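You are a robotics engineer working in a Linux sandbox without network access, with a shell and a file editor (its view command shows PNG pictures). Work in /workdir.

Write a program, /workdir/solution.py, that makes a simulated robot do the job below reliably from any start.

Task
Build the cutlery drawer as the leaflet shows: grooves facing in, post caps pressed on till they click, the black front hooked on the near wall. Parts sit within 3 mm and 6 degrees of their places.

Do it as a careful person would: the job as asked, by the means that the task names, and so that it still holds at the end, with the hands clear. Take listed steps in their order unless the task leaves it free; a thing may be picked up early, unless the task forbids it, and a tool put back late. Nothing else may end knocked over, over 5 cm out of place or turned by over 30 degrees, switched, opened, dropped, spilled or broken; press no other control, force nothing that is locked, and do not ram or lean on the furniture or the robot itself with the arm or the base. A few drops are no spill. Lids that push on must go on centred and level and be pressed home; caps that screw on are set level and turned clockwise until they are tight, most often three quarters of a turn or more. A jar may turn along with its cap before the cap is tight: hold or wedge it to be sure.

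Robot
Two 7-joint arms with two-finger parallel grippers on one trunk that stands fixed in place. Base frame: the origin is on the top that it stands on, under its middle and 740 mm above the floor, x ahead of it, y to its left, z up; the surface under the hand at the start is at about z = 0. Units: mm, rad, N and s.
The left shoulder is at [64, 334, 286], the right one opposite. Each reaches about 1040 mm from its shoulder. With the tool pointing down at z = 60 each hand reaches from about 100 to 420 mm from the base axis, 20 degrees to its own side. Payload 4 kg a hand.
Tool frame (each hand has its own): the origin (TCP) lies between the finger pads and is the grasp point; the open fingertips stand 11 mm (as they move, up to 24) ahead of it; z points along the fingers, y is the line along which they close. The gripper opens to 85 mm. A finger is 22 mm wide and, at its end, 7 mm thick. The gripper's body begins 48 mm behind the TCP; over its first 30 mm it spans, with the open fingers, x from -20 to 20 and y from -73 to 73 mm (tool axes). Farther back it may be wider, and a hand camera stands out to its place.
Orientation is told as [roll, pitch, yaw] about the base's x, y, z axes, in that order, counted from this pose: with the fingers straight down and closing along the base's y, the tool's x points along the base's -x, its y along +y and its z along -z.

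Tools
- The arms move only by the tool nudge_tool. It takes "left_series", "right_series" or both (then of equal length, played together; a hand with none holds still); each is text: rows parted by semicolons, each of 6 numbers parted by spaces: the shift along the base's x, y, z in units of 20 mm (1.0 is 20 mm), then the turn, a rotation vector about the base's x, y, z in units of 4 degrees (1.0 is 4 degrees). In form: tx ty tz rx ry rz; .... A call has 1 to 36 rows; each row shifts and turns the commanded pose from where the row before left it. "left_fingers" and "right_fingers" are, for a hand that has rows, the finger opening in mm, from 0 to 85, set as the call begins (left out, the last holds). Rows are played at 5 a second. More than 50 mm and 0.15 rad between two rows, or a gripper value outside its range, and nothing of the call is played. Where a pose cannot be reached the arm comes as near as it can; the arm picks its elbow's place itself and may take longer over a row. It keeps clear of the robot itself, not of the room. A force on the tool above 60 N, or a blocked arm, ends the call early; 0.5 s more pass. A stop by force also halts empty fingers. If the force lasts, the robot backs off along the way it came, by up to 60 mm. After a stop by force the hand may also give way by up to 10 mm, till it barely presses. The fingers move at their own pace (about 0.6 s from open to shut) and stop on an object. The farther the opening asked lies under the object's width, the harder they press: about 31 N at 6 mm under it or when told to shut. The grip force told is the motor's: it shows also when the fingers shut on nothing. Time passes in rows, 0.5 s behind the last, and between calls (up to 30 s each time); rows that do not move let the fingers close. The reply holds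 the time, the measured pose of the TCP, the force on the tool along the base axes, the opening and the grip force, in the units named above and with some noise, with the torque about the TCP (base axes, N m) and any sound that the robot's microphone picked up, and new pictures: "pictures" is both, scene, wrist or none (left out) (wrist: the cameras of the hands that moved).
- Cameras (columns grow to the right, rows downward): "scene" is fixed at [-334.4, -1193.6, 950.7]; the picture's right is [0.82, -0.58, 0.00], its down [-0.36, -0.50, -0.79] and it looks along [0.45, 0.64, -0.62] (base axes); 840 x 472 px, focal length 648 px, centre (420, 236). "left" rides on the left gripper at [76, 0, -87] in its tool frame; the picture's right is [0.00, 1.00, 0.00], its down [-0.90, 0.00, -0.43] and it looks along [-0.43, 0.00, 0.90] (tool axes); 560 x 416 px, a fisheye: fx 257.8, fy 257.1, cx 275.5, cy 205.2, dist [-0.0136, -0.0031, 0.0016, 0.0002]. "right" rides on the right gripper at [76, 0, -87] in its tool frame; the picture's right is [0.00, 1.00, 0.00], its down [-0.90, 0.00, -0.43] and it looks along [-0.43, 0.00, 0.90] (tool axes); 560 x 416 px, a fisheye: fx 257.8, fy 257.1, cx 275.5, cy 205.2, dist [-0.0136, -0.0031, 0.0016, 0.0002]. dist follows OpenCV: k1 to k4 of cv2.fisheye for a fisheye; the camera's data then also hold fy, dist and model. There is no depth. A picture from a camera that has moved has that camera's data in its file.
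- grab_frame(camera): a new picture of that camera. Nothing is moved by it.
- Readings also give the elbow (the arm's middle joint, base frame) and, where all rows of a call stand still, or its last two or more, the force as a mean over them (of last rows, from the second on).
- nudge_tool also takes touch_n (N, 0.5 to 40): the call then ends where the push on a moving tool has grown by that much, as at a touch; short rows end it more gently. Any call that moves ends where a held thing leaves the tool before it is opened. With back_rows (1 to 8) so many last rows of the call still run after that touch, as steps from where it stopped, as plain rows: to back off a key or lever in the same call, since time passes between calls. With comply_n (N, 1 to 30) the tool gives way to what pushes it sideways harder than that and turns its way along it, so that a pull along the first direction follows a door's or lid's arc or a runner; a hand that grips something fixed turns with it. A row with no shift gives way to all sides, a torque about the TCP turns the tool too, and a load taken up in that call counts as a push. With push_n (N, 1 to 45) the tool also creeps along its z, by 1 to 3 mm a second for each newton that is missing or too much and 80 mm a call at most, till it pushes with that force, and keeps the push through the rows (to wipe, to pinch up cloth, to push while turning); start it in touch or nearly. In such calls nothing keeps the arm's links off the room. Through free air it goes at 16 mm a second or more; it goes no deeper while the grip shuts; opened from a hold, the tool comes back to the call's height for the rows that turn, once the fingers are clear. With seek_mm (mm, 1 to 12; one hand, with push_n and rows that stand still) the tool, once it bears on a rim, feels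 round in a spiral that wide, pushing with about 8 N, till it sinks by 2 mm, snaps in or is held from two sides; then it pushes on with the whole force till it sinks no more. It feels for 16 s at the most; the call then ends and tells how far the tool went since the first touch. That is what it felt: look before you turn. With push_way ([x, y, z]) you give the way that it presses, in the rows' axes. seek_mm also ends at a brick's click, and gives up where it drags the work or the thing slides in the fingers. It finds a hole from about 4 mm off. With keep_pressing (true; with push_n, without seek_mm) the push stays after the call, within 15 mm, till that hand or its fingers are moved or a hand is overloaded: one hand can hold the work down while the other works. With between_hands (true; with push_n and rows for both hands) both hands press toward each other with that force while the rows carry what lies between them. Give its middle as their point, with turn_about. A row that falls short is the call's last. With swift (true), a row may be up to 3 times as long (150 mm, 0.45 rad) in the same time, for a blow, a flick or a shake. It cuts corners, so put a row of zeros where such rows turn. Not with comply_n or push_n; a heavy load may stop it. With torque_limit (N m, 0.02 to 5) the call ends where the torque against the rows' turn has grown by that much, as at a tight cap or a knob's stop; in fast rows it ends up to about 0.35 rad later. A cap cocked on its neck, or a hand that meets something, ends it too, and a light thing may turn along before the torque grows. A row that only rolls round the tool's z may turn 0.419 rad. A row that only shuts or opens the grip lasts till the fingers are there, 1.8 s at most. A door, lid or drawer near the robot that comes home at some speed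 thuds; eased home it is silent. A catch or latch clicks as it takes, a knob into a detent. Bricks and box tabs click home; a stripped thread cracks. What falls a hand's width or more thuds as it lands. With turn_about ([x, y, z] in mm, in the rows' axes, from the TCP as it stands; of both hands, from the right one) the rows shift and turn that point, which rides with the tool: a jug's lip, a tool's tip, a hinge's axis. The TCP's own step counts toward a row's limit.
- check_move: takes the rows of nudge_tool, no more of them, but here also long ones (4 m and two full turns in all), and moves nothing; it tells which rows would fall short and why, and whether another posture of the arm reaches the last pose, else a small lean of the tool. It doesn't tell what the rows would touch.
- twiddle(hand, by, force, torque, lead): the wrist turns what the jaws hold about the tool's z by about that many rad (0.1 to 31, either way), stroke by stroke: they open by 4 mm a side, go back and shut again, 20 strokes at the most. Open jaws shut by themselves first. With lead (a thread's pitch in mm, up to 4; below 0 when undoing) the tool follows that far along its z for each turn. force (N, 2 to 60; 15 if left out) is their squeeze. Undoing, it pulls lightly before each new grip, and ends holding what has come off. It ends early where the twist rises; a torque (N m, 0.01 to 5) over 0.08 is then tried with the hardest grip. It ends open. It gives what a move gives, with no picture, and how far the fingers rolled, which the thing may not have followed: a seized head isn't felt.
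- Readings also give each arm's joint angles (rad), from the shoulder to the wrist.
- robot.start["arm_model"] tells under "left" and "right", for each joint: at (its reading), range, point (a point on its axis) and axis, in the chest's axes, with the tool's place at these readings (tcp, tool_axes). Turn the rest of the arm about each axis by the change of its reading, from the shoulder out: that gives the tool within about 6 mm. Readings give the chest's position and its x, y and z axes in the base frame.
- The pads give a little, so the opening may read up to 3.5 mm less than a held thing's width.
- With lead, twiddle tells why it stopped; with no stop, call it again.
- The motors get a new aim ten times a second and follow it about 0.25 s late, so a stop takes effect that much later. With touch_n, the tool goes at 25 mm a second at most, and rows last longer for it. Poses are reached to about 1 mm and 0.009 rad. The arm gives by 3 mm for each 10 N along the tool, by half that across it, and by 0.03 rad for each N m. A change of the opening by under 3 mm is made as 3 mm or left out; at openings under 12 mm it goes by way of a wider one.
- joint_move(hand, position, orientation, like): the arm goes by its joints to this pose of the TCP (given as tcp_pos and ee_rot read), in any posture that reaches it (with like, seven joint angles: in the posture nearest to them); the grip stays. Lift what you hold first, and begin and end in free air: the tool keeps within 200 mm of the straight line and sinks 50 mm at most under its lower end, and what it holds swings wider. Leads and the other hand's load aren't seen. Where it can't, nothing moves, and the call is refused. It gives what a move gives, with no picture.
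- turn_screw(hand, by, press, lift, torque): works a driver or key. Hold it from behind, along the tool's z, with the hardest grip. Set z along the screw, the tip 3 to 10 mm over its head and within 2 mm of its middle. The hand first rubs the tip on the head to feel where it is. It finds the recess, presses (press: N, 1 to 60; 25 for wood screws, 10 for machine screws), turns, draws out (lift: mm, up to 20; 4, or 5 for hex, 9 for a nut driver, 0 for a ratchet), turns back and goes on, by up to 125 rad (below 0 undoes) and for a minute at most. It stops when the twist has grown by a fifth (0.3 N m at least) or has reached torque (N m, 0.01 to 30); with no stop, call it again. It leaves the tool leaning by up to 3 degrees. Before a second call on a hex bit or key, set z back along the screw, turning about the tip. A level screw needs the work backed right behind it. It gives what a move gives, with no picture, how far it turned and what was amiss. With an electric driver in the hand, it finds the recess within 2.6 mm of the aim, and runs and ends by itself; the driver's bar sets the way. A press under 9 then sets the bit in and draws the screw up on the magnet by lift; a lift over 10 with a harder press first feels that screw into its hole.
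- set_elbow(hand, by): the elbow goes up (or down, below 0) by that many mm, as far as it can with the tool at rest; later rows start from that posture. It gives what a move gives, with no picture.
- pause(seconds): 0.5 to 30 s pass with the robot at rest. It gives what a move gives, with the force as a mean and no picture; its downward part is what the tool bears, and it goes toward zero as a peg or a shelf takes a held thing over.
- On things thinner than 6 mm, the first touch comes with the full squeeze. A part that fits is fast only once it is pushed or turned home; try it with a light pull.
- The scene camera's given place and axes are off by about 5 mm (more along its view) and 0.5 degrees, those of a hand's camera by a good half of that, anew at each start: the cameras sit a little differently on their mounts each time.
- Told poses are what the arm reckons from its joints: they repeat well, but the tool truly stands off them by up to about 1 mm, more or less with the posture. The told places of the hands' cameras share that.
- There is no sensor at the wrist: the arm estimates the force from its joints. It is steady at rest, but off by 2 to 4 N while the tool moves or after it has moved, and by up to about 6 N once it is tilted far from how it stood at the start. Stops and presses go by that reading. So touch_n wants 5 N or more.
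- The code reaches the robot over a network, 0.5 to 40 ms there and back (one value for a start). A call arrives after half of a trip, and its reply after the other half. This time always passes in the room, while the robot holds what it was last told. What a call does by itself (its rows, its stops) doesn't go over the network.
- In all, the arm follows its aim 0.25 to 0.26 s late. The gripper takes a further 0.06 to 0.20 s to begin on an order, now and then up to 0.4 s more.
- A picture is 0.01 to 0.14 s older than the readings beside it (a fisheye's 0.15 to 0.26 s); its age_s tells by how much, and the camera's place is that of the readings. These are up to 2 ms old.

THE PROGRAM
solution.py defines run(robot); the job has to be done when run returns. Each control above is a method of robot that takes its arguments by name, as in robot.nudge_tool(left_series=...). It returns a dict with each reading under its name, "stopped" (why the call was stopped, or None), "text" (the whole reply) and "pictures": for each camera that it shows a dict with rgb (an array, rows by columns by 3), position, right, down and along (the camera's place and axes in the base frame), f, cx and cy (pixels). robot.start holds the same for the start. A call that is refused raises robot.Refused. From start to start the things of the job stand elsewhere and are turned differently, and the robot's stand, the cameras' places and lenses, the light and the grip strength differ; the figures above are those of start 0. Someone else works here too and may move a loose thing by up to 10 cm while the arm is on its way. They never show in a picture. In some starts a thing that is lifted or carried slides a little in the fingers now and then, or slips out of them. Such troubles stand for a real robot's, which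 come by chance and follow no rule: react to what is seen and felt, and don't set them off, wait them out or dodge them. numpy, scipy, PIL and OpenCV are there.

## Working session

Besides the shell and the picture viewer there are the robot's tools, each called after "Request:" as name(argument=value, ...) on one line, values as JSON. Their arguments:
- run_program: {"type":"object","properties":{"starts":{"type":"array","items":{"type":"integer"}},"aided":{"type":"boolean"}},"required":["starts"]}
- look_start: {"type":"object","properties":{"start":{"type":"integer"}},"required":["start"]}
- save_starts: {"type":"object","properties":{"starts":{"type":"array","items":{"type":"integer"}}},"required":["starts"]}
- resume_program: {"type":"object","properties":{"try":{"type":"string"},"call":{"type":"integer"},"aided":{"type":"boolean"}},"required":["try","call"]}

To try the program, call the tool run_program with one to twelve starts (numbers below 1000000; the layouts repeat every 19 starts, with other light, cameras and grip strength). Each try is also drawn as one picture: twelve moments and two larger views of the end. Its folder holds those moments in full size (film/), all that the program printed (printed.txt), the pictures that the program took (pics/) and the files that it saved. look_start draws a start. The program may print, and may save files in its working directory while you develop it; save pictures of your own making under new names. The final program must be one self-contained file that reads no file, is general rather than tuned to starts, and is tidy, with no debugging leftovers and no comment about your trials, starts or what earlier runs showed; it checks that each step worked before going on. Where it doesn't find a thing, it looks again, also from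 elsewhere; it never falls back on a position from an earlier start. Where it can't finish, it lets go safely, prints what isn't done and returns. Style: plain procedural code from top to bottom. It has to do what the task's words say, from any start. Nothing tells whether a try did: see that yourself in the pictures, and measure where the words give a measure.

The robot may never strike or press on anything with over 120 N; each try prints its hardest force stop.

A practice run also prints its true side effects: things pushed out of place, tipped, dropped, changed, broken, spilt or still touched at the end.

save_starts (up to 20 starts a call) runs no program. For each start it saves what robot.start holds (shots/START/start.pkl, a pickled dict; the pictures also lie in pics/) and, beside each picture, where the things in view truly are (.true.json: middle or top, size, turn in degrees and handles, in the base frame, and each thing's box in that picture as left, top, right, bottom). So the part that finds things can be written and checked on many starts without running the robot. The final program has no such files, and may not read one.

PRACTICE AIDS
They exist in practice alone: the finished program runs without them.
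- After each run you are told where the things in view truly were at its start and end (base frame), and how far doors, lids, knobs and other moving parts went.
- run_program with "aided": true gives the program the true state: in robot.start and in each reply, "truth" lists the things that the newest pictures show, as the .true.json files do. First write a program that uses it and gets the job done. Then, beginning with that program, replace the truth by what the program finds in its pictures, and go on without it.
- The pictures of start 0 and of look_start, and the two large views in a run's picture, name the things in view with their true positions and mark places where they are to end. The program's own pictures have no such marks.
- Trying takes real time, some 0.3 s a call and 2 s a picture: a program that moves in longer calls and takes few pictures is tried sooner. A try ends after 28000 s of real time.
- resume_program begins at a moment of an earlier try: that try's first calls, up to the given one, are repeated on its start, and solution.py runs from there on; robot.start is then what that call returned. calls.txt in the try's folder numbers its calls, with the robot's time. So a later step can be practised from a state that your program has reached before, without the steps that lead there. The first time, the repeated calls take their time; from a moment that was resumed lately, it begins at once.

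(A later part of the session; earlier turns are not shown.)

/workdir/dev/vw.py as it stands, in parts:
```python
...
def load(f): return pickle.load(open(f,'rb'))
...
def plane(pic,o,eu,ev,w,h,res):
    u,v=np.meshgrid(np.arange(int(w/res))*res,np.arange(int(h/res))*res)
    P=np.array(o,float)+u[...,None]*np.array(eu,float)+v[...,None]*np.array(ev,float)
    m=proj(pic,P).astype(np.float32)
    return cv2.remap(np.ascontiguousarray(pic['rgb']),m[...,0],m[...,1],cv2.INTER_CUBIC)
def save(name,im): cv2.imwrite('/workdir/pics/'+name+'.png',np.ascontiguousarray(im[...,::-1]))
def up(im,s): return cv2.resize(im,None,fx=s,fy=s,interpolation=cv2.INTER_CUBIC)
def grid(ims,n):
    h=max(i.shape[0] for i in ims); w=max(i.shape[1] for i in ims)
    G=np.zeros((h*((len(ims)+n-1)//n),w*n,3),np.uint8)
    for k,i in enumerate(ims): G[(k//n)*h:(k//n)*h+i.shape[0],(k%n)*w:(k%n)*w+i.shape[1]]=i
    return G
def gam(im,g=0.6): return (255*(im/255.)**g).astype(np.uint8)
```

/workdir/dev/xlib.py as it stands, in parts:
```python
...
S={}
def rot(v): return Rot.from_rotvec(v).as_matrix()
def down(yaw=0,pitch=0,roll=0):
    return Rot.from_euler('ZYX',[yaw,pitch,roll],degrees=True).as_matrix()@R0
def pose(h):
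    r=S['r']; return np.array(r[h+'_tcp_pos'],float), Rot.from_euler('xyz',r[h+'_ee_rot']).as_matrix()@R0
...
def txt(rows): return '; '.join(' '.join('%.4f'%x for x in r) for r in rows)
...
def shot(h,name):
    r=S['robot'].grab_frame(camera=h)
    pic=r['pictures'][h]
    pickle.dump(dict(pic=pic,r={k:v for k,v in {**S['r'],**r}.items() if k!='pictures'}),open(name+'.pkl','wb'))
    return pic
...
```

View /workdir/pics/a.png

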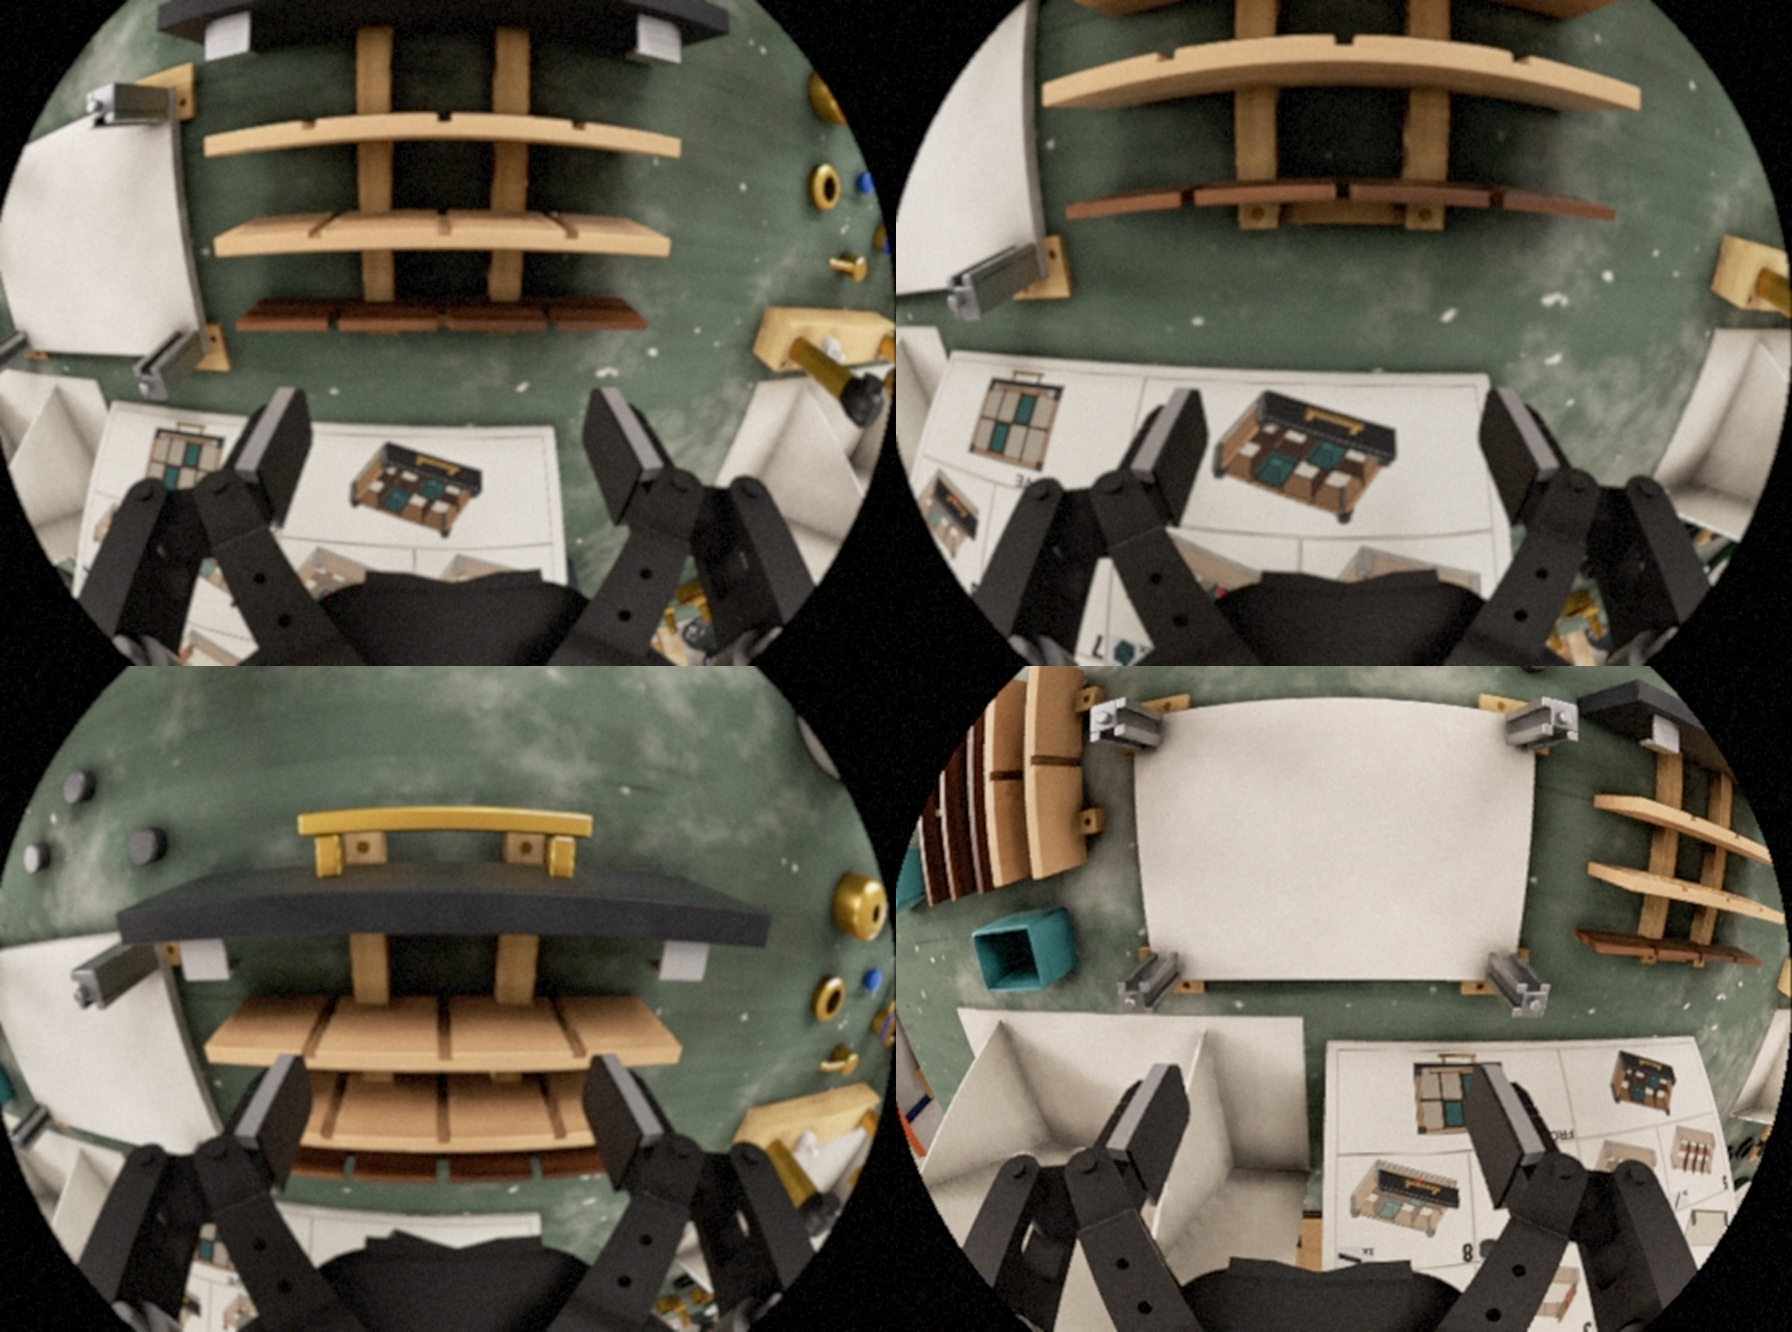

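View /workdir/pics/b.png

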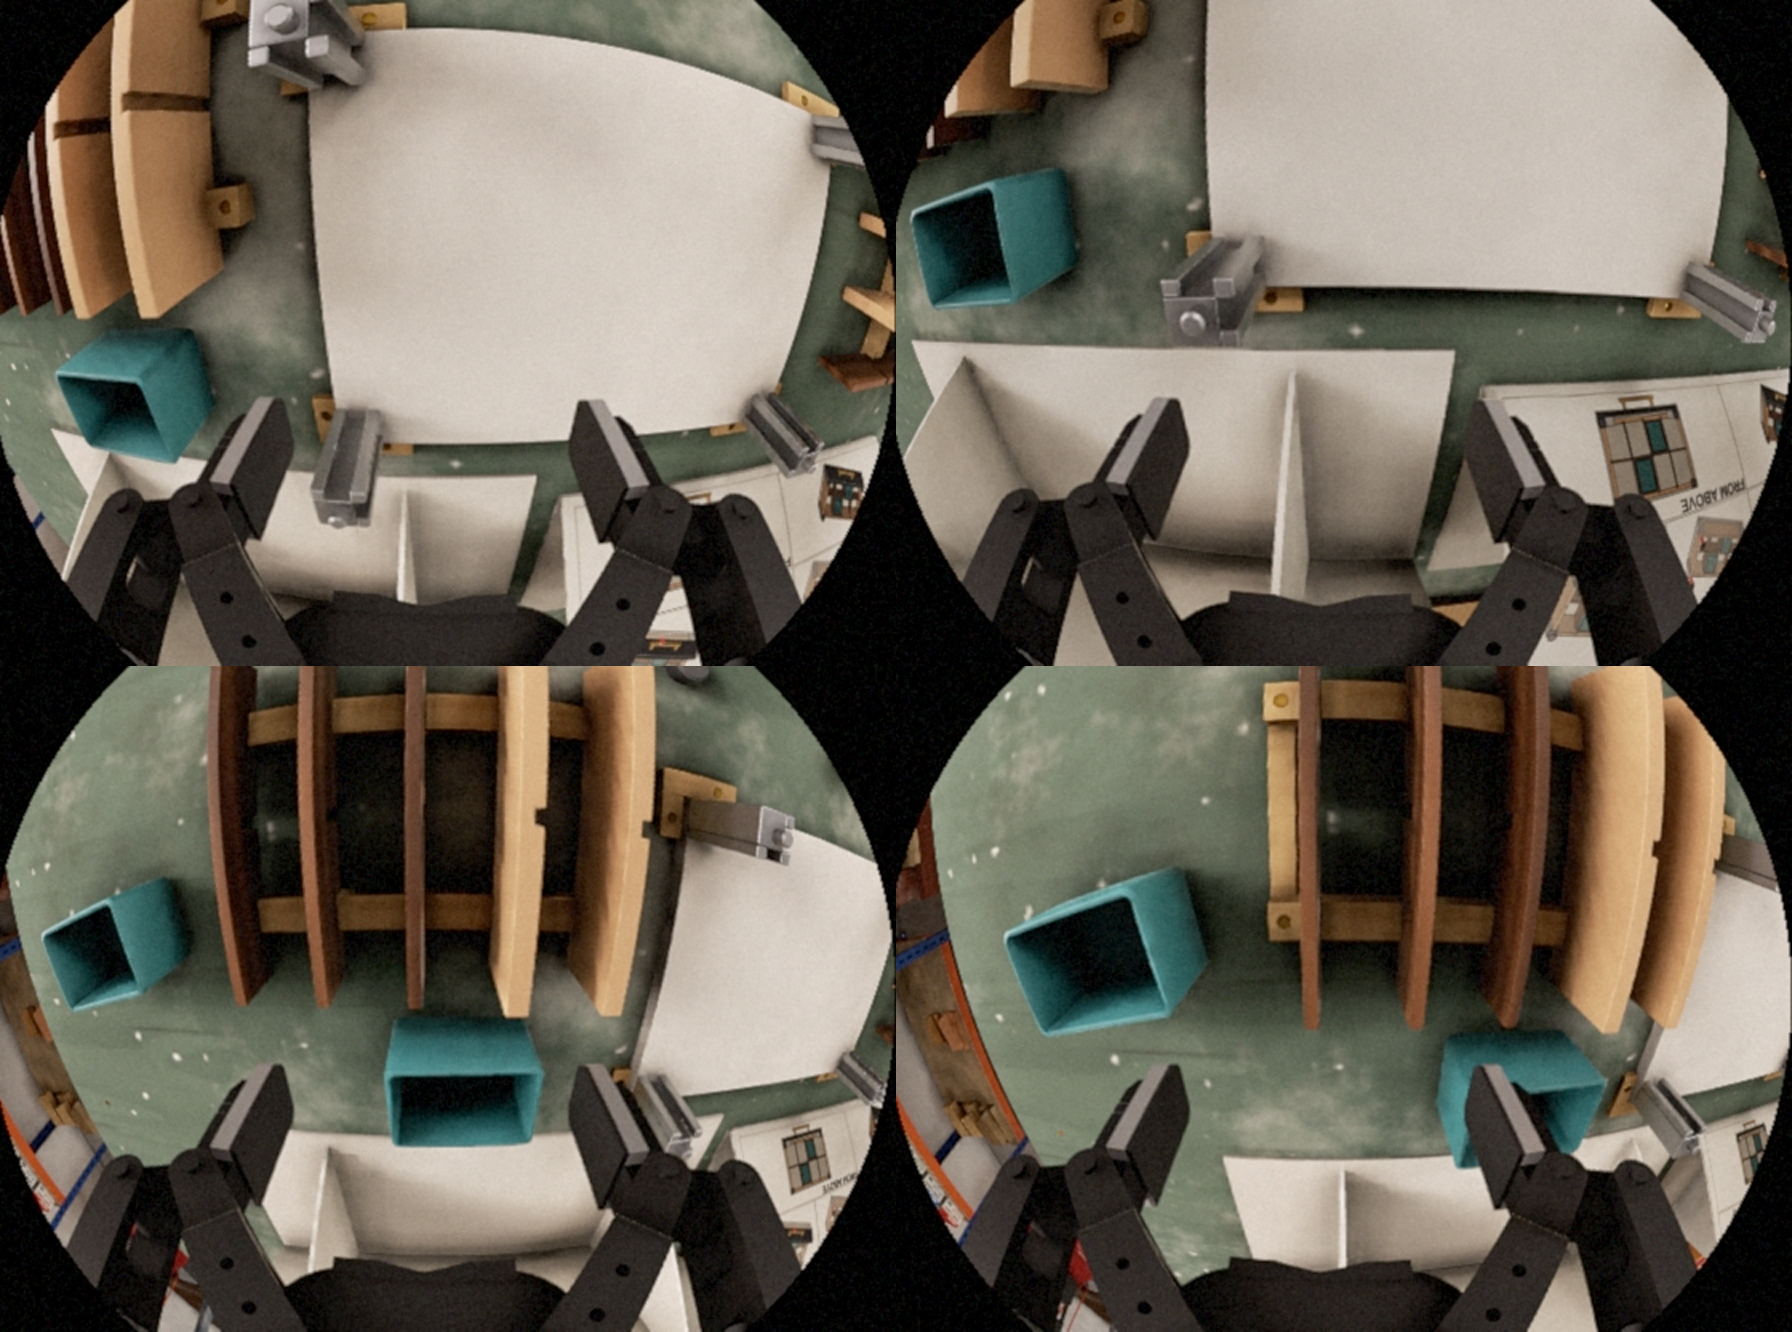

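```bash
cd /workdir/dev; cat >> vw.py <<'E'
def top(pic,cx,cy,z,wx,wy,res,tick=10,g=0.75):
    """rows = +x, columns = +y"""
    im=gam(plane(pic,[cx-wx/2,cy-wy/2,z],[0,1,0],[1,0,0],wy,wx,res),g).copy()
    if tick:
        for k in range(-40,41):
            a=int(round((wy/2+k*tick)/res)); b=int(round((wx/2+k*tick)/res))
            c=(255,0,0) if k==0 else (255,255,0)
            cv2.line(im,(a,0),(a,8 if k%5 else 16),c,1); cv2.line(im,(0,b),(8 if k%5 else 16,b),c,1)
            for j in range(-40,41):
                cv2.circle(im,(a,int(round((wx/2+j*tick)/res))),1,(255,0,0) if j==0 and k==0 else (0,255,255),-1)
    return im
E
python3 -c "
from vw import *
d='../runs/003_start0'
L=lambda n:load(f'{d}/{n}.pkl')['pic']
ims=[]
for z in (70,76):
  for n,c in (('base1',(250,-410)),('base2',(430,-410)),('base0',(250,-410)),('base0',(430,-410))):
    ims.append(top(L(n),*c,z,50,50,0.125))
save('a',grid(ims,4))
"
```

```text
(no output)
```

View /workdir/pics/a.png

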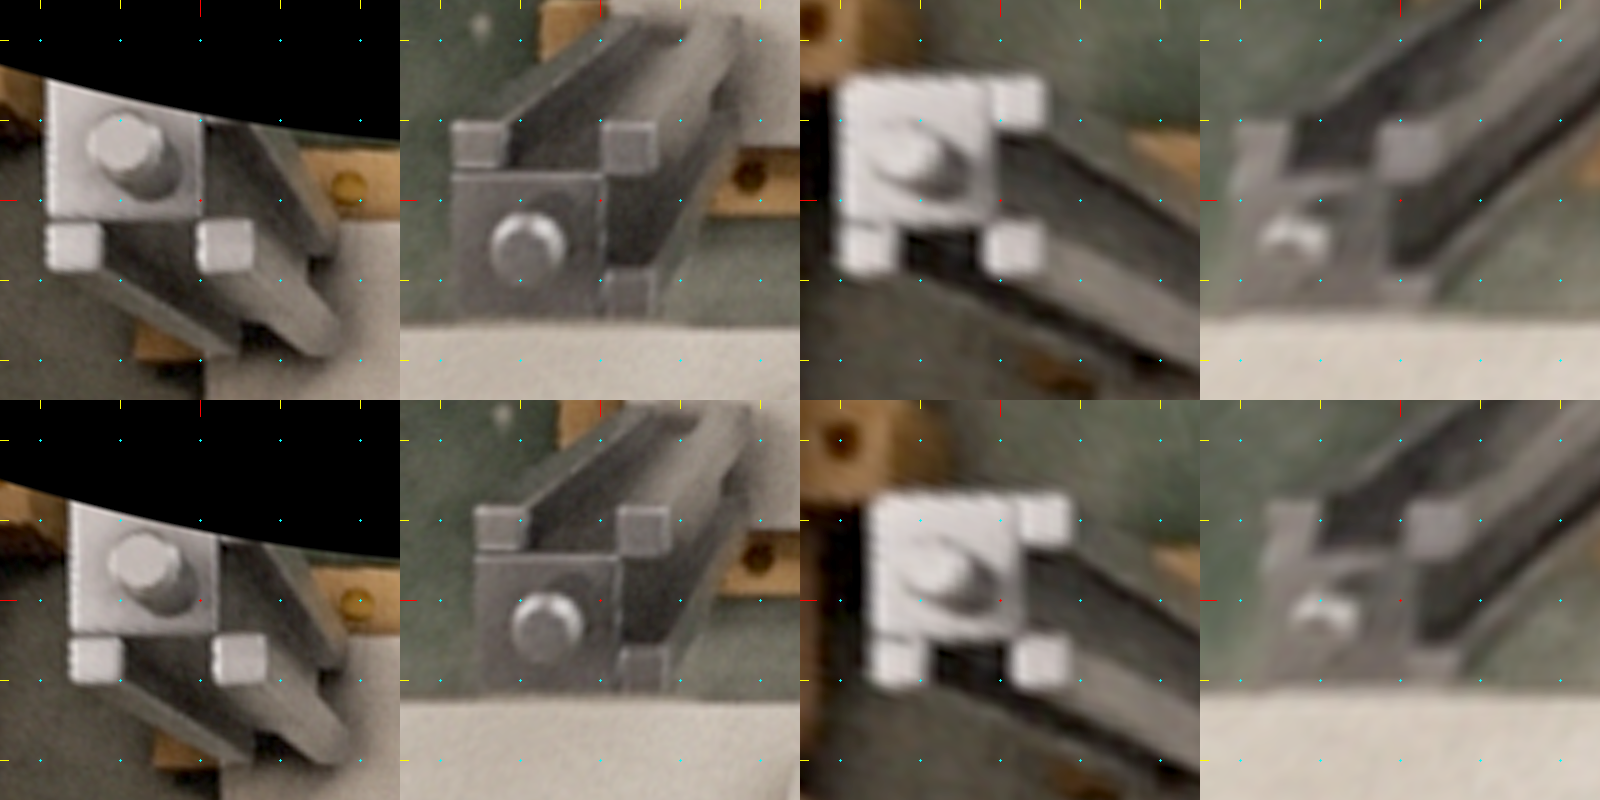

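```bash
cd /workdir; cat >> dev/xlib.py <<'E'
BASE={'left':np.array([60.,330.]),'right':np.array([60.,-330.])}
def wrap(a): return (a+180)%360-180
def yaw_of(R): return np.degrees(np.arctan2(-R[1,0],-R[0,0]))
def radial(h,p): d=np.array(p[:2])-BASE[h]; return np.degrees(np.arctan2(d[1],d[0]))
def go(h,p,yaw,pitch=0,roll=0,f=None,**kw):
    """yaw as in down(); turns the way that the last joint allows"""
    p=np.array(p,float); p0,Ra=pose(h); q7=np.degrees(S['r'][h+'_joint angles'][6])
    y0=yaw_of(Ra); a=wrap(y0+180-radial(h,p0))
    if abs(a)>120 and a*q7>0: a-=360*np.sign(a)
    b=wrap(yaw+180-radial(h,p))
    dy=b-a+wrap(radial(h,p)-radial(h,p0))
    T0=Rot.from_matrix(down(y0).T@Ra).as_rotvec(); T1=Rot.from_matrix(down(yaw).T@down(yaw,pitch,roll)).as_rotvec()
    n=int(max(1,np.ceil(np.linalg.norm(p-p0)/45),np.ceil(np.hypot(np.radians(dy),np.linalg.norm(T1-T0))/0.135)))
    rows=[];Rp=Ra
    for i in range(1,n+1):
        Rn=down(y0+dy*i/n)@rot(T0+(T1-T0)*i/n)
        rows.append(np.r_[(p-p0)/n/20,np.degrees(Rot.from_matrix(Rn@Rp.T).as_rotvec())/4]);Rp=Rn
    while rows:
        A={h+'_series':txt(rows[:36])}; rows=rows[36:]
        if f is not None: A[h+'_fingers']=f
        r=S['robot'].nudge_tool(**A,**kw); S['r']={**S['r'],**r}
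    p1,R1=pose(h)
    print('go',h,np.round(p,1),yaw,'err',np.round(p1-p,1),np.round(np.degrees(Rot.from_matrix(R1@Rp.T).as_rotvec()),2),r['stopped'],'F',r.get(h+'_ft_force'),'w',r.get(h+'_width'),r.get(h+'_grasp_force'),'t',r['time_s'],'q',r.get(h+'_joint angles'),[l for l in r['text'].split('\n') if not l.startswith(('left','right','time','chest'))])
    return r
def view(h,cam,yaw,pitch,name,roll=0):
    R=down(yaw,pitch,roll); p=np.array(cam,float)-R@np.array([76,0,-87.])
    go(h,p,yaw,pitch,roll); S['r']={**S['r'],**S['robot'].pause(seconds=0.5)}; return shot(h,name)
E
cat > dev/x2.py <<'E'
def run(robot):
    S['robot']=robot; S['r']=robot.start
    go('left',[330,200,330],0)
    h='right'
    go(h,[330,-560,300],0)
    view(h,[300,-400,300],-90,0,'c0')
    view(h,[340,-200,290],-90,0,'c1')
    view(h,[340,-230,230],-90,0,'c2')
    view(h,[380,-280,300],180,0,'c3')
    view(h,[380,-280,220],180,0,'c4')
    view(h,[340,-360,290],90,0,'c5')
    view(h,[340,-330,230],90,0,'c6')
    view(h,[250,-410,200],90,0,'p0')
    view(h,[280,-330,170],90,-30,'p1')
    view(h,[300,-150,220],90,-30,'f0')
    view(h,[230,-70,210],90,0,'f1')
    view(h,[300,-50,210],180,0,'f2')
    view(h,[330,-50,200],180,-30,'f3')
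    view(h,[330,-230,200],180,-20,'k0')
    view(h,[250,-200,200],180,0,'k1')
    view(h,[260,-400,300],-90,0,'c7')
    view(h,[260,-640,260],-90,0,'r0')
    view(h,[260,-780,260],-90,0,'r1')
    view(h,[260,-800,200],90,-25,'r2')
    print(robot.check_move(right_series='0 0 0 0 0 30; 30 0 0 0 0 0; -40 0 0 0 0 0'))
E
cat dev/xlib.py dev/x2.py > solution.py
```

```text
(no output)
```

Request:
run_program(starts=[3])

```text
start 3: the program ran to its end; ended at 44 s after 61 calls; force stops 0; side effects: none; picture: runs/004_start3/film.png
truly, at the start (base frame, mm): long drawer wall middle [290.0, 45.0, 34.0], turned -90.0 degrees; short drawer wall middle [260.0, -480.0, 34.0], turned 180.0 degrees; drawer bin middle [424.0, -491.0, 28.0], turned -11.0 degrees; long drawer wall middle [345.0, 45.0, 34.0], turned -90.0 degrees; short drawer wall middle [260.0, -524.0, 34.0], turned 180.0 degrees; drawer bin middle [387.0, -774.0, 28.0], turned -27.0 degrees; long divider middle [400.0, 45.0, 25.0], turned -90.0 degrees; cross divider middle [260.0, -568.0, 25.0], turned 0.0 degrees; cross divider middle [260.0, -612.0, 25.0], turned 0.0 degrees; cross divider middle [260.0, -656.0, 25.0], turned 0.0 degrees; hook-on drawer front middle [212.0, 45.0, 44.0], turned -90.0 degrees; post cap middle [108.0, -201.0, 8.0], turned -162.0 degrees; post cap middle [195.0, -216.0, 8.0], turned -79.0 degrees; post cap middle [146.0, -303.0, 8.0], turned -84.0 degrees; post cap middle [162.0, -416.0, 8.0], turned -121.0 degrees; drawer leaflet middle [569.0, -70.0, 133.0], turned -94.0 degrees
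truly, at the end (base frame, mm): long drawer wall middle [290.0, 45.0, 34.0], turned -90.0 degrees; short drawer wall middle [260.0, -480.0, 34.0], turned 180.0 degrees; drawer bin middle [424.0, -491.0, 28.0], turned -11.0 degrees; long drawer wall middle [345.0, 45.0, 34.0], turned -90.0 degrees; short drawer wall middle [260.0, -524.0, 34.0], turned 180.0 degrees; drawer bin middle [387.0, -774.0, 28.0], turned -27.0 degrees; long divider middle [400.0, 45.0, 25.0], turned -90.0 degrees; cross divider middle [260.0, -568.0, 25.0], turned 0.0 degrees; cross divider middle [260.0, -612.0, 25.0], turned 0.0 degrees; cross divider middle [260.0, -656.0, 25.0], turned 0.0 degrees; hook-on drawer front middle [212.0, 45.0, 44.0], turned -90.0 degrees; post cap middle [108.0, -201.0, 8.0], turned -162.0 degrees; post cap middle [195.0, -216.0, 8.0], turned -79.0 degrees; post cap middle [146.0, -303.0, 8.0], turned -84.0 degrees; post cap middle [162.0, -416.0, 8.0], turned -121.0 degrees; side sprayer middle [423.0, 350.0, 73.0], turned -90.0 degrees
13.] 90 err [82.  20.2 50. ] [ -0.82  -0.88 178.26] None F [-1.1, -0.7, 0.9] w 85.2 0.1 t 20.5 q [0.824, 1.438, 2.36, 2.283, -0.904, 2.044, -3.067] []
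go right [ 280.  -220.7  132.7] 90 err [ 50.5 -93.3  30.3] [ -1.49 -47.04 172.14] None F [-1.2, -0.2, 0.8] w 85.2 0.1 t 22.2 q [0.824, 1.436, 2.361, 2.288, -0.899, 2.04, -3.063] []
go right [300.  -40.7 182.7] 90 err [  29.7 -273.9  -20.6] [ -2.44 -46.51 171.96] None F [-0.8, -0.7, 1.6] w 85.2 0.1 t 24.0 q [0.817, 1.45, 2.381, 2.297, -0.897, 2.053, -3.053] []
go right [230.   6. 123.] 90 err [  98.7 -320.    39.2] [ -1.52  -0.41 177.29] None F [-1.1, -0.1, 1.8] w 85.2 0.1 t 25.7 q [0.819, 1.45, 2.384, 2.3, -0.894, 2.053, -3.06] []
go right [224. -50. 123.] 180 err [ 103.1 -263.7   39.2] [-0.56 -0.97 87.29] None F [-1.0, -1.0, 1.8] w 85.2 0.1 t 27.4 q [0.82, 1.449, 2.386, 2.306, -0.888, 2.049, -3.056] []
go right [220.7 -50.  162.7] 180 err [ 105.4 -263.2   -0.8] [ 22.1  -24.99  84.85] None F [-1.7, -1.5, 1.2] w 85.2 0.1 t 29.2 q [0.822, 1.45, 2.389, 2.307, -0.885, 2.051, -3.061] []
go right [ 228.8 -230.   144.2] 180 err [ 96.  -83.7  17.8] [ 14.45 -17.06  85.52] None F [-1.7, -1.3, 1.4] w 85.2 0.0 t 30.9 q [0.82, 1.449, 2.393, 2.311, -0.88, 2.051, -3.065] []
go right [ 174. -200.  113.] 180 err [ 149.4 -113.8   48.8] [-0.61 -1.01 86.32] None F [-2.2, -0.8, 1.5] w 85.2 0.0 t 32.6 q [0.82, 1.447, 2.393, 2.314, -0.876, 2.046, -3.061] []
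go right [ 260. -476.  213.] -90 err [-0.6 -0.1 -0.4] [ 0.29 -0.4  -0.3 ] None F [-1.5, 0.3, 0.1] w 85.2 0.1 t 35.2 q [0.396, 1.056, 2.246, 2.241, -0.756, 1.698, -2.635] []
go right [ 260. -716.  173.] -90 err [ 0.1  0.1 -0.7] [0.29 0.4  0.05] None F [-0.5, -2.8, 0.4] w 85.2 0.0 t 37.9 q [-0.276, 1.093, 1.728, 1.775, -1.061, 1.614, -2.611] []
go right [ 260. -856.  173.] -90 err [-0.3  0.2  0. ] [ 0.11 -0.   -0.01] None F [-0.4, 0.5, 1.3] w 85.2 0.1 t 40.4 q [-0.614, 1.159, 1.592, 1.297, -1.176, 1.698, -2.772] []
go right [ 260.  -694.4  153.3] 90 err [  -0.8 -139.6   17.7] [ -6.12 -29.13 153.24] None F [-1.6, -1.2, 0.3] w 85.2 0.0 t 43.2 q [-0.595, 1.466, 2.101, 1.44, -1.532, 2.047, -3.065] []
{'stopped': None, 'text': 'right hand would fall short: row 2, 3 (row 2: joint 4 at its end (1 is at the shoulder); short by 282.0 mm and 0.0 rad; another posture of the arm reaches the last pose)', 'right hand would fall short': 'row 2, 3 (row 2: joint 4 at its end (1 is at the shoulder); short by 282.0 mm and 0.0 rad; another posture of the arm reaches the last pose)', 'pictures': {}}
```

```bash
cd /workdir; head -11 runs/004_start3/printed.txt | sed 's/F \[[^]]*\] w [^t]*//' | cut -c1-220
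```

```text
go left [330. 200. 330.] 0 err [-0.6  0.1 -0.5] [-0.11 -0.11  0.11] None t 1.9 q [0.23, -0.014, -0.208, 1.801, -0.005, 1.351, 2.704] []
go right [ 330. -560.  300.] 0 err [ 70.7 -43.6 -29.8] [ -0.    -0.   -96.49] None t 6.0 q [0.047, 1.183, 2.103, 1.592, -1.119, 2.051, -3.061] []
go right [ 300. -476.  213.] -90 err [ 0.8  0.  -0.2] [ 0.   -0.4   0.05] None t 7.3 q [0.424, 1.112, 2.196, 2.161, -0.84, 1.765, -2.752] []
go right [ 340. -276.  203.] -90 err [ -8.9 -40.5   2.2] [-0.4  -0.17  0.28] None t 9.9 q [0.838, 1.354, 2.417, 2.197, -0.826, 2.049, -3.06] []
go right [ 340. -306.  143.] -90 err [-4.5 -5.5 20.2] [ 0.17 -0.23  0.33] None t 11.8 q [0.834, 1.445, 2.353, 2.269, -0.916, 2.047, -3.06] []
go right [ 304. -280.  213.] 180 err [ 30.4 -31.9 -49.7] [-0.09 -0.36 89.7 ] None t 13.6 q [0.834, 1.443, 2.358, 2.274, -0.911, 2.046, -3.061] []
go right [ 304. -280.  133.] 180 err [ 30.4 -31.9  30.4] [-0.09 -0.36 89.82] None t 15.3 q [0.834, 1.443, 2.356, 2.272, -0.911, 2.046, -3.061] []
go right [ 340. -284.  203.] 90 err [ -6.3 -28.9 -39.7] [ -0.45  -0.36 179.18] None t 17.0 q [0.831, 1.443, 2.358, 2.274, -0.909, 2.046, -3.065] []
go right [ 340. -254.  143.] 90 err [ -7.7 -59.1  20.4] [ -0.45  -0.35 178.67] None t 18.8 q [0.831, 1.443, 2.361, 2.279, -0.904, 2.046, -3.068] []
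go right [ 250. -334.  113.] 90 err [82.  20.2 50. ] [ -0.82  -0.88 178.26] None t 20.5 q [0.824, 1.438, 2.36, 2.283, -0.904, 2.044, -3.067] []
go right [ 280.  -220.7  132.7] 90 err [ 50.5 -93.3  30.3] [ -1.49 -47.04 172.14] None t 22.2 q [0.824, 1.436, 2.361, 2.288, -0.899, 2.04, -3.063] []
```

```bash
cd /workdir; sed -i "s/if abs(a)>120 and a\*q7>0/if abs(a)>120 and a*q7*(1 if h=='right' else -1)<0/" dev/xlib.py; sed -i "s/,'F',r.get(h+'_ft_force'),'w',r.get(h+'_width'),r.get(h+'_grasp_force'),'t',r\['time_s'\],'q',r.get(h+'_joint angles'),/,'F',r.get(h+'_ft_force'),'w',r.get(h+'_width'),r.get(h+'_grasp_force'),'t',r['time_s'],'q',np.round(r.get(h+'_joint angles'),1),/" dev/xlib.py;  cat dev/xlib.py dev/x2.py > solution.py
```

```text
(no output)
```

Request:
run_program(starts=[3], aided=true)

```text
start 3: the program ran to its end; ended at 67 s after 60 calls; force stops 0; side effects: none; picture: runs/005_start3/film.png
truly, at the start (base frame, mm): long drawer wall middle [290.0, 45.0, 34.0], turned -90.0 degrees; short drawer wall middle [260.0, -480.0, 34.0], turned 180.0 degrees; drawer bin middle [424.0, -491.0, 28.0], turned -11.0 degrees; long drawer wall middle [345.0, 45.0, 34.0], turned -90.0 degrees; short drawer wall middle [260.0, -524.0, 34.0], turned 180.0 degrees; drawer bin middle [387.0, -774.0, 28.0], turned -27.0 degrees; long divider middle [400.0, 45.0, 25.0], turned -90.0 degrees; cross divider middle [260.0, -568.0, 25.0], turned 0.0 degrees; cross divider middle [260.0, -612.0, 25.0], turned 0.0 degrees; cross divider middle [260.0, -656.0, 25.0], turned 0.0 degrees; hook-on drawer front middle [212.0, 45.0, 44.0], turned -90.0 degrees; post cap middle [108.0, -201.0, 8.0], turned -162.0 degrees; post cap middle [195.0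, -216.0, 8.0], turned -79.0 degrees; post cap middle [146.0, -303.0, 8.0], turned -84.0 degrees; post cap middle [162.0, -416.0, 8.0], turned -121.0 degrees; drawer leaflet middle [569.0, -70.0, 133.0], turned -94.0 degrees
truly, at the end (base frame, mm): long drawer wall middle [290.0, 45.0, 34.0], turned -90.0 degrees; short drawer wall middle [260.0, -480.0, 34.0], turned 180.0 degrees; drawer bin middle [424.0, -491.0, 28.0], turned -11.0 degrees; long drawer wall middle [345.0, 45.0, 34.0], turned -90.0 degrees; short drawer wall middle [260.0, -524.0, 34.0], turned 180.0 degrees; drawer bin middle [387.0, -774.0, 28.0], turned -27.0 degrees; long divider middle [400.0, 45.0, 25.0], turned -90.0 degrees; cross divider middle [260.0, -568.0, 25.0], turned 0.0 degrees; cross divider middle [260.0, -612.0, 25.0], turned 0.0 degrees; cross divider middle [260.0, -656.0, 25.0], turned 0.0 degrees; hook-on drawer front middle [212.0, 45.0, 44.0], turned -90.0 degrees; post cap middle [108.0, -201.0, 8.0], turned -162.0 degrees; post cap middle [195.0, -216.0, 8.0], turned -79.0 degrees; post cap middle [146.0, -303.0, 8.0], turned -84.0 degrees; post cap middle [162.0, -416.0, 8.0], turned -121.0 degrees; side sprayer middle [423.0, 350.0, 73.0], turned -90.0 degrees
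 257.0 mm and 0.0 rad; another posture of the arm reaches the last pose)', 'right hand would fall short': 'row 2, 3 (row 2: joint 4 at its end (1 is at the shoulder); short by 257.0 mm and 0.0 rad; another posture of the arm reaches the last pose)', 'truth': [{'name': 'long drawer wall', 'centre': [290.0, 45.0, 34.0], 'size': [245.0, 10.0, 60.0], 'yaw': -90.0, 'tilt': 0, 'foot_top_z': [4.0, 64.0]}, {'name': 'short drawer wall', 'centre': [260.0, -480.0, 34.0], 'size': [165.0, 10.0, 60.0], 'yaw': 180.0, 'tilt': 0, 'foot_top_z': [4.0, 64.0]}, {'name': 'drawer bin', 'centre': [424.0, -491.0, 28.0], 'size': [55.0, 79.0, 56.0], 'yaw': -11.0, 'tilt': 0, 'foot_top_z': [0.0, 56.0]}, {'name': 'long drawer wall', 'centre': [345.0, 45.0, 34.0], 'size': [245.0, 10.0, 60.0], 'yaw': -90.0, 'tilt': 0, 'foot_top_z': [4.0, 64.0]}, {'name': 'short drawer wall', 'centre': [260.0, -524.0, 34.0], 'size': [165.0, 10.0, 60.0], 'yaw': 180.0, 'tilt': 0, 'foot_top_z': [4.0, 64.0]}, {'name': 'drawer bin', 'centre': [387.0, -774.0, 28.0], 'size': [55.0, 79.0, 56.0], 'yaw': -27.0, 'tilt': 0, 'foot_top_z': [0.0, 56.0]}, {'name': 'long divider', 'centre': [400.0, 45.0, 25.0], 'size': [257.0, 6.0, 42.0], 'yaw': -90.0, 'tilt': 0, 'foot_top_z': [4.0, 46.0]}, {'name': 'cross divider', 'centre': [260.0, -568.0, 25.0], 'size': [177.0, 6.0, 42.0], 'yaw': 0.0, 'tilt': 0, 'foot_top_z': [4.0, 46.0]}, {'name': 'cross divider', 'centre': [260.0, -612.0, 25.0], 'size': [177.0, 6.0, 42.0], 'yaw': 0.0, 'tilt': 0, 'foot_top_z': [4.0, 46.0]}, {'name': 'cross divider', 'centre': [260.0, -656.0, 25.0], 'size': [177.0, 6.0, 42.0], 'yaw': 0.0, 'tilt': 0, 'foot_top_z': [4.0, 46.0]}, {'name': 'hook-on drawer front', 'centre': [212.0, 45.0, 44.0], 'size': [284.0, 65.0, 80.0], 'yaw': -90.0, 'tilt': 0, 'foot_top_z': [4.0, 84.0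]}, {'name': 'post cap', 'centre': [108.0, -201.0, 8.0], 'size': [24.0, 24.0, 15.0], 'yaw': -162.0, 'tilt': 0, 'foot_top_z': [0.0, 15.0]}, {'name': 'post cap', 'centre': [195.0, -216.0, 8.0], 'size': [24.0, 24.0, 15.0], 'yaw': -79.0, 'tilt': 0, 'foot_top_z': [0.0, 15.0]}, {'name': 'post cap', 'centre': [146.0, -303.0, 8.0], 'size': [24.0, 24.0, 15.0], 'yaw': -84.0, 'tilt': 0, 'foot_top_z': [0.0, 15.0]}, {'name': 'post cap', 'centre': [162.0, -416.0, 8.0], 'size': [24.0, 24.0, 15.0], 'yaw': -121.0, 'tilt': 0, 'foot_top_z': [0.0, 15.0]}, {'name': 'side sprayer', 'centre': [423.0, 350.0, 73.0], 'size': [34.0, 38.0, 134.0], 'yaw': -90.0, 'tilt': 0, 'foot_top_z': [6.0, 140.0]}], 'pictures': {}}
```

```bash
cd /workdir; head -21 runs/005_start3/printed.txt | sed 's/F \[[^]]*\] w [^t]*//' | cut -c1-200; cd dev;  python3 -c "
from vw import *
d='../runs/005_start3'
save('a',grid([up(gam(load(f'{d}/{n}.pkl')['pic']['rgb'],0.7),1.1) for n in ('p0','p1','f0','f1','f2','f3','k0','k1','r2')],3))
"
```

```text
go left [330. 200. 330.] 0 err [-0.9  0.  -0.1] [-0.11 -0.11  0.11] None t 1.9 q [ 0.2 -0.  -0.2  1.8 -0.   1.4  2.7] []
go right [ 330. -560.  300.] 0 err [-0.4  0.5  0.7] [-0.11 -0.11 -0.  ] None t 3.1 q [-0.5  0.1  0.3  1.8 -0.   1.3 -2.4] []
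go right [ 300. -476.  213.] -90 err [ 1.1 -0.3 -0.5] [0.11 0.   0.1 ] None t 10.7 q [-0.6  0.1 -0.1  2.1  0.   0.9  2.1] []
go right [ 340. -276.  203.] -90 err [ 0.4  0.  -0.3] [-0.11  0.   -0.13] None t 13.3 q [-0.2  0.1 -0.4  2.1  0.1  0.9  1.3] []
go right [ 340. -306.  143.] -90 err [-0.3 -0.2 -0.5] [-0.06  0.17 -0.13] None t 15.3 q [-0.3  0.2 -0.4  2.3  0.1  0.7  1.3] []
go right [ 304. -280.  213.] 180 err [ 0.8  0.6 -0.1] [ 0.12 -0.4   0.32] None t 19.2 q [-0.1 -0.  -0.3  2.2 -0.   0.9 -0.2] []
go right [ 304. -280.  133.] 180 err [-0.3 -0.3  0.9] [-0.4   0.06 -0.09] None t 21.1 q [-0.1  0.2 -0.3  2.4  0.1  0.6 -0.3] []
go right [ 340. -284.  203.] 90 err [-0.2  0.1  0. ] [ 0.11 -0.23  0.07] None t 25.2 q [ 0.1  0.1 -0.1  2.1  0.   0.9 -1.7] []
go right [ 340. -254.  143.] 90 err [-0.3  0.1  0.3] [-0.11  0.06  0.01] None t 27.1 q [ 0.2  0.2 -0.1  2.2  0.   0.7 -1.9] []
go right [ 250. -334.  113.] 90 err [ 0.2 -0.2 -0.3] [ 0.17 -0.11  0.01] None t 31.5 q [-1.1  0.4 -1.3  2.5  0.7  0.6 -2.4] []
go right [ 280.  -220.7  132.7] 90 err [0.3 0.5 0.8] [-0.44  0.1   0.18] None t 33.9 q [-1.1  0.8 -1.4  2.5  0.5  0.5 -2.2] []
go right [300.  -40.7 182.7] 90 err [-0.7  1.4  0. ] [ 0.14 -0.   -0.1 ] None t 36.5 q [-0.4  0.5 -1.3  2.3  0.3  0.4 -2.6] []
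go right [230.   6. 123.] 90 err [-0.2 -0.7  0.3] [ 0.23 -0.17  0.13] None t 39.1 q [ 0.7  0.5 -0.6  2.   0.4  0.8 -3.1] []
go right [224. -50. 123.] 180 err [0.5 0.4 0. ] [-0.06  0.11  0.09] None t 43.0 q [ 0.3  0.5 -0.9  2.1  0.6  0.8 -1.7] []
go right [220.7 -50.  162.7] 180 err [-0.2 -0.6  0. ] [ 0.15 -0.09  0.01] None t 45.3 q [ 0.   0.8 -1.1  1.8  0.3  1.2 -1.2] []
go right [ 228.8 -230.   144.2] 180 err [-0.6  0.1  0.1] [ 0.   -0.06  0.02] None t 48.0 q [-0.5  0.6 -1.2  2.2  0.4  1.  -1. ] []
go right [ 174. -200.  113.] 180 err [10.  -5.8  5.6] [-0.12  3.38  0.03] None t 50.2 q [-0.3  0.3 -1.3  2.5  0.5  0.6 -1.3] []
go right [ 260. -476.  213.] -90 err [-1.4  0.3  0.8] [ 0.4  -0.17 -0.07] None t 54.5 q [-1.5  1.2 -2.2  2.2  0.9  1.8  0.7] []
go right [ 260. -716.  173.] -90 err [-0.7  0.4 -0.2] [0.52 0.   0.1 ] None t 57.3 q [-1.8  1.2 -1.8  1.7  1.2  1.7  1.6] []
go right [ 260. -856.  173.] -90 err [ 0.1 -0.1 -0.1] [0.4 0.  0.1] None t 59.6 q [-1.7  1.3 -1.6  1.2  1.3  1.7  2. ] []
go right [ 260.  -694.4  153.3] 90 err [ 0.1 -0.3  0.5] [ 0.33  0.15 -0.2 ] None t 66.0 q [-1.7  1.  -1.2  1.4  0.6  1.5 -1. ] []
```

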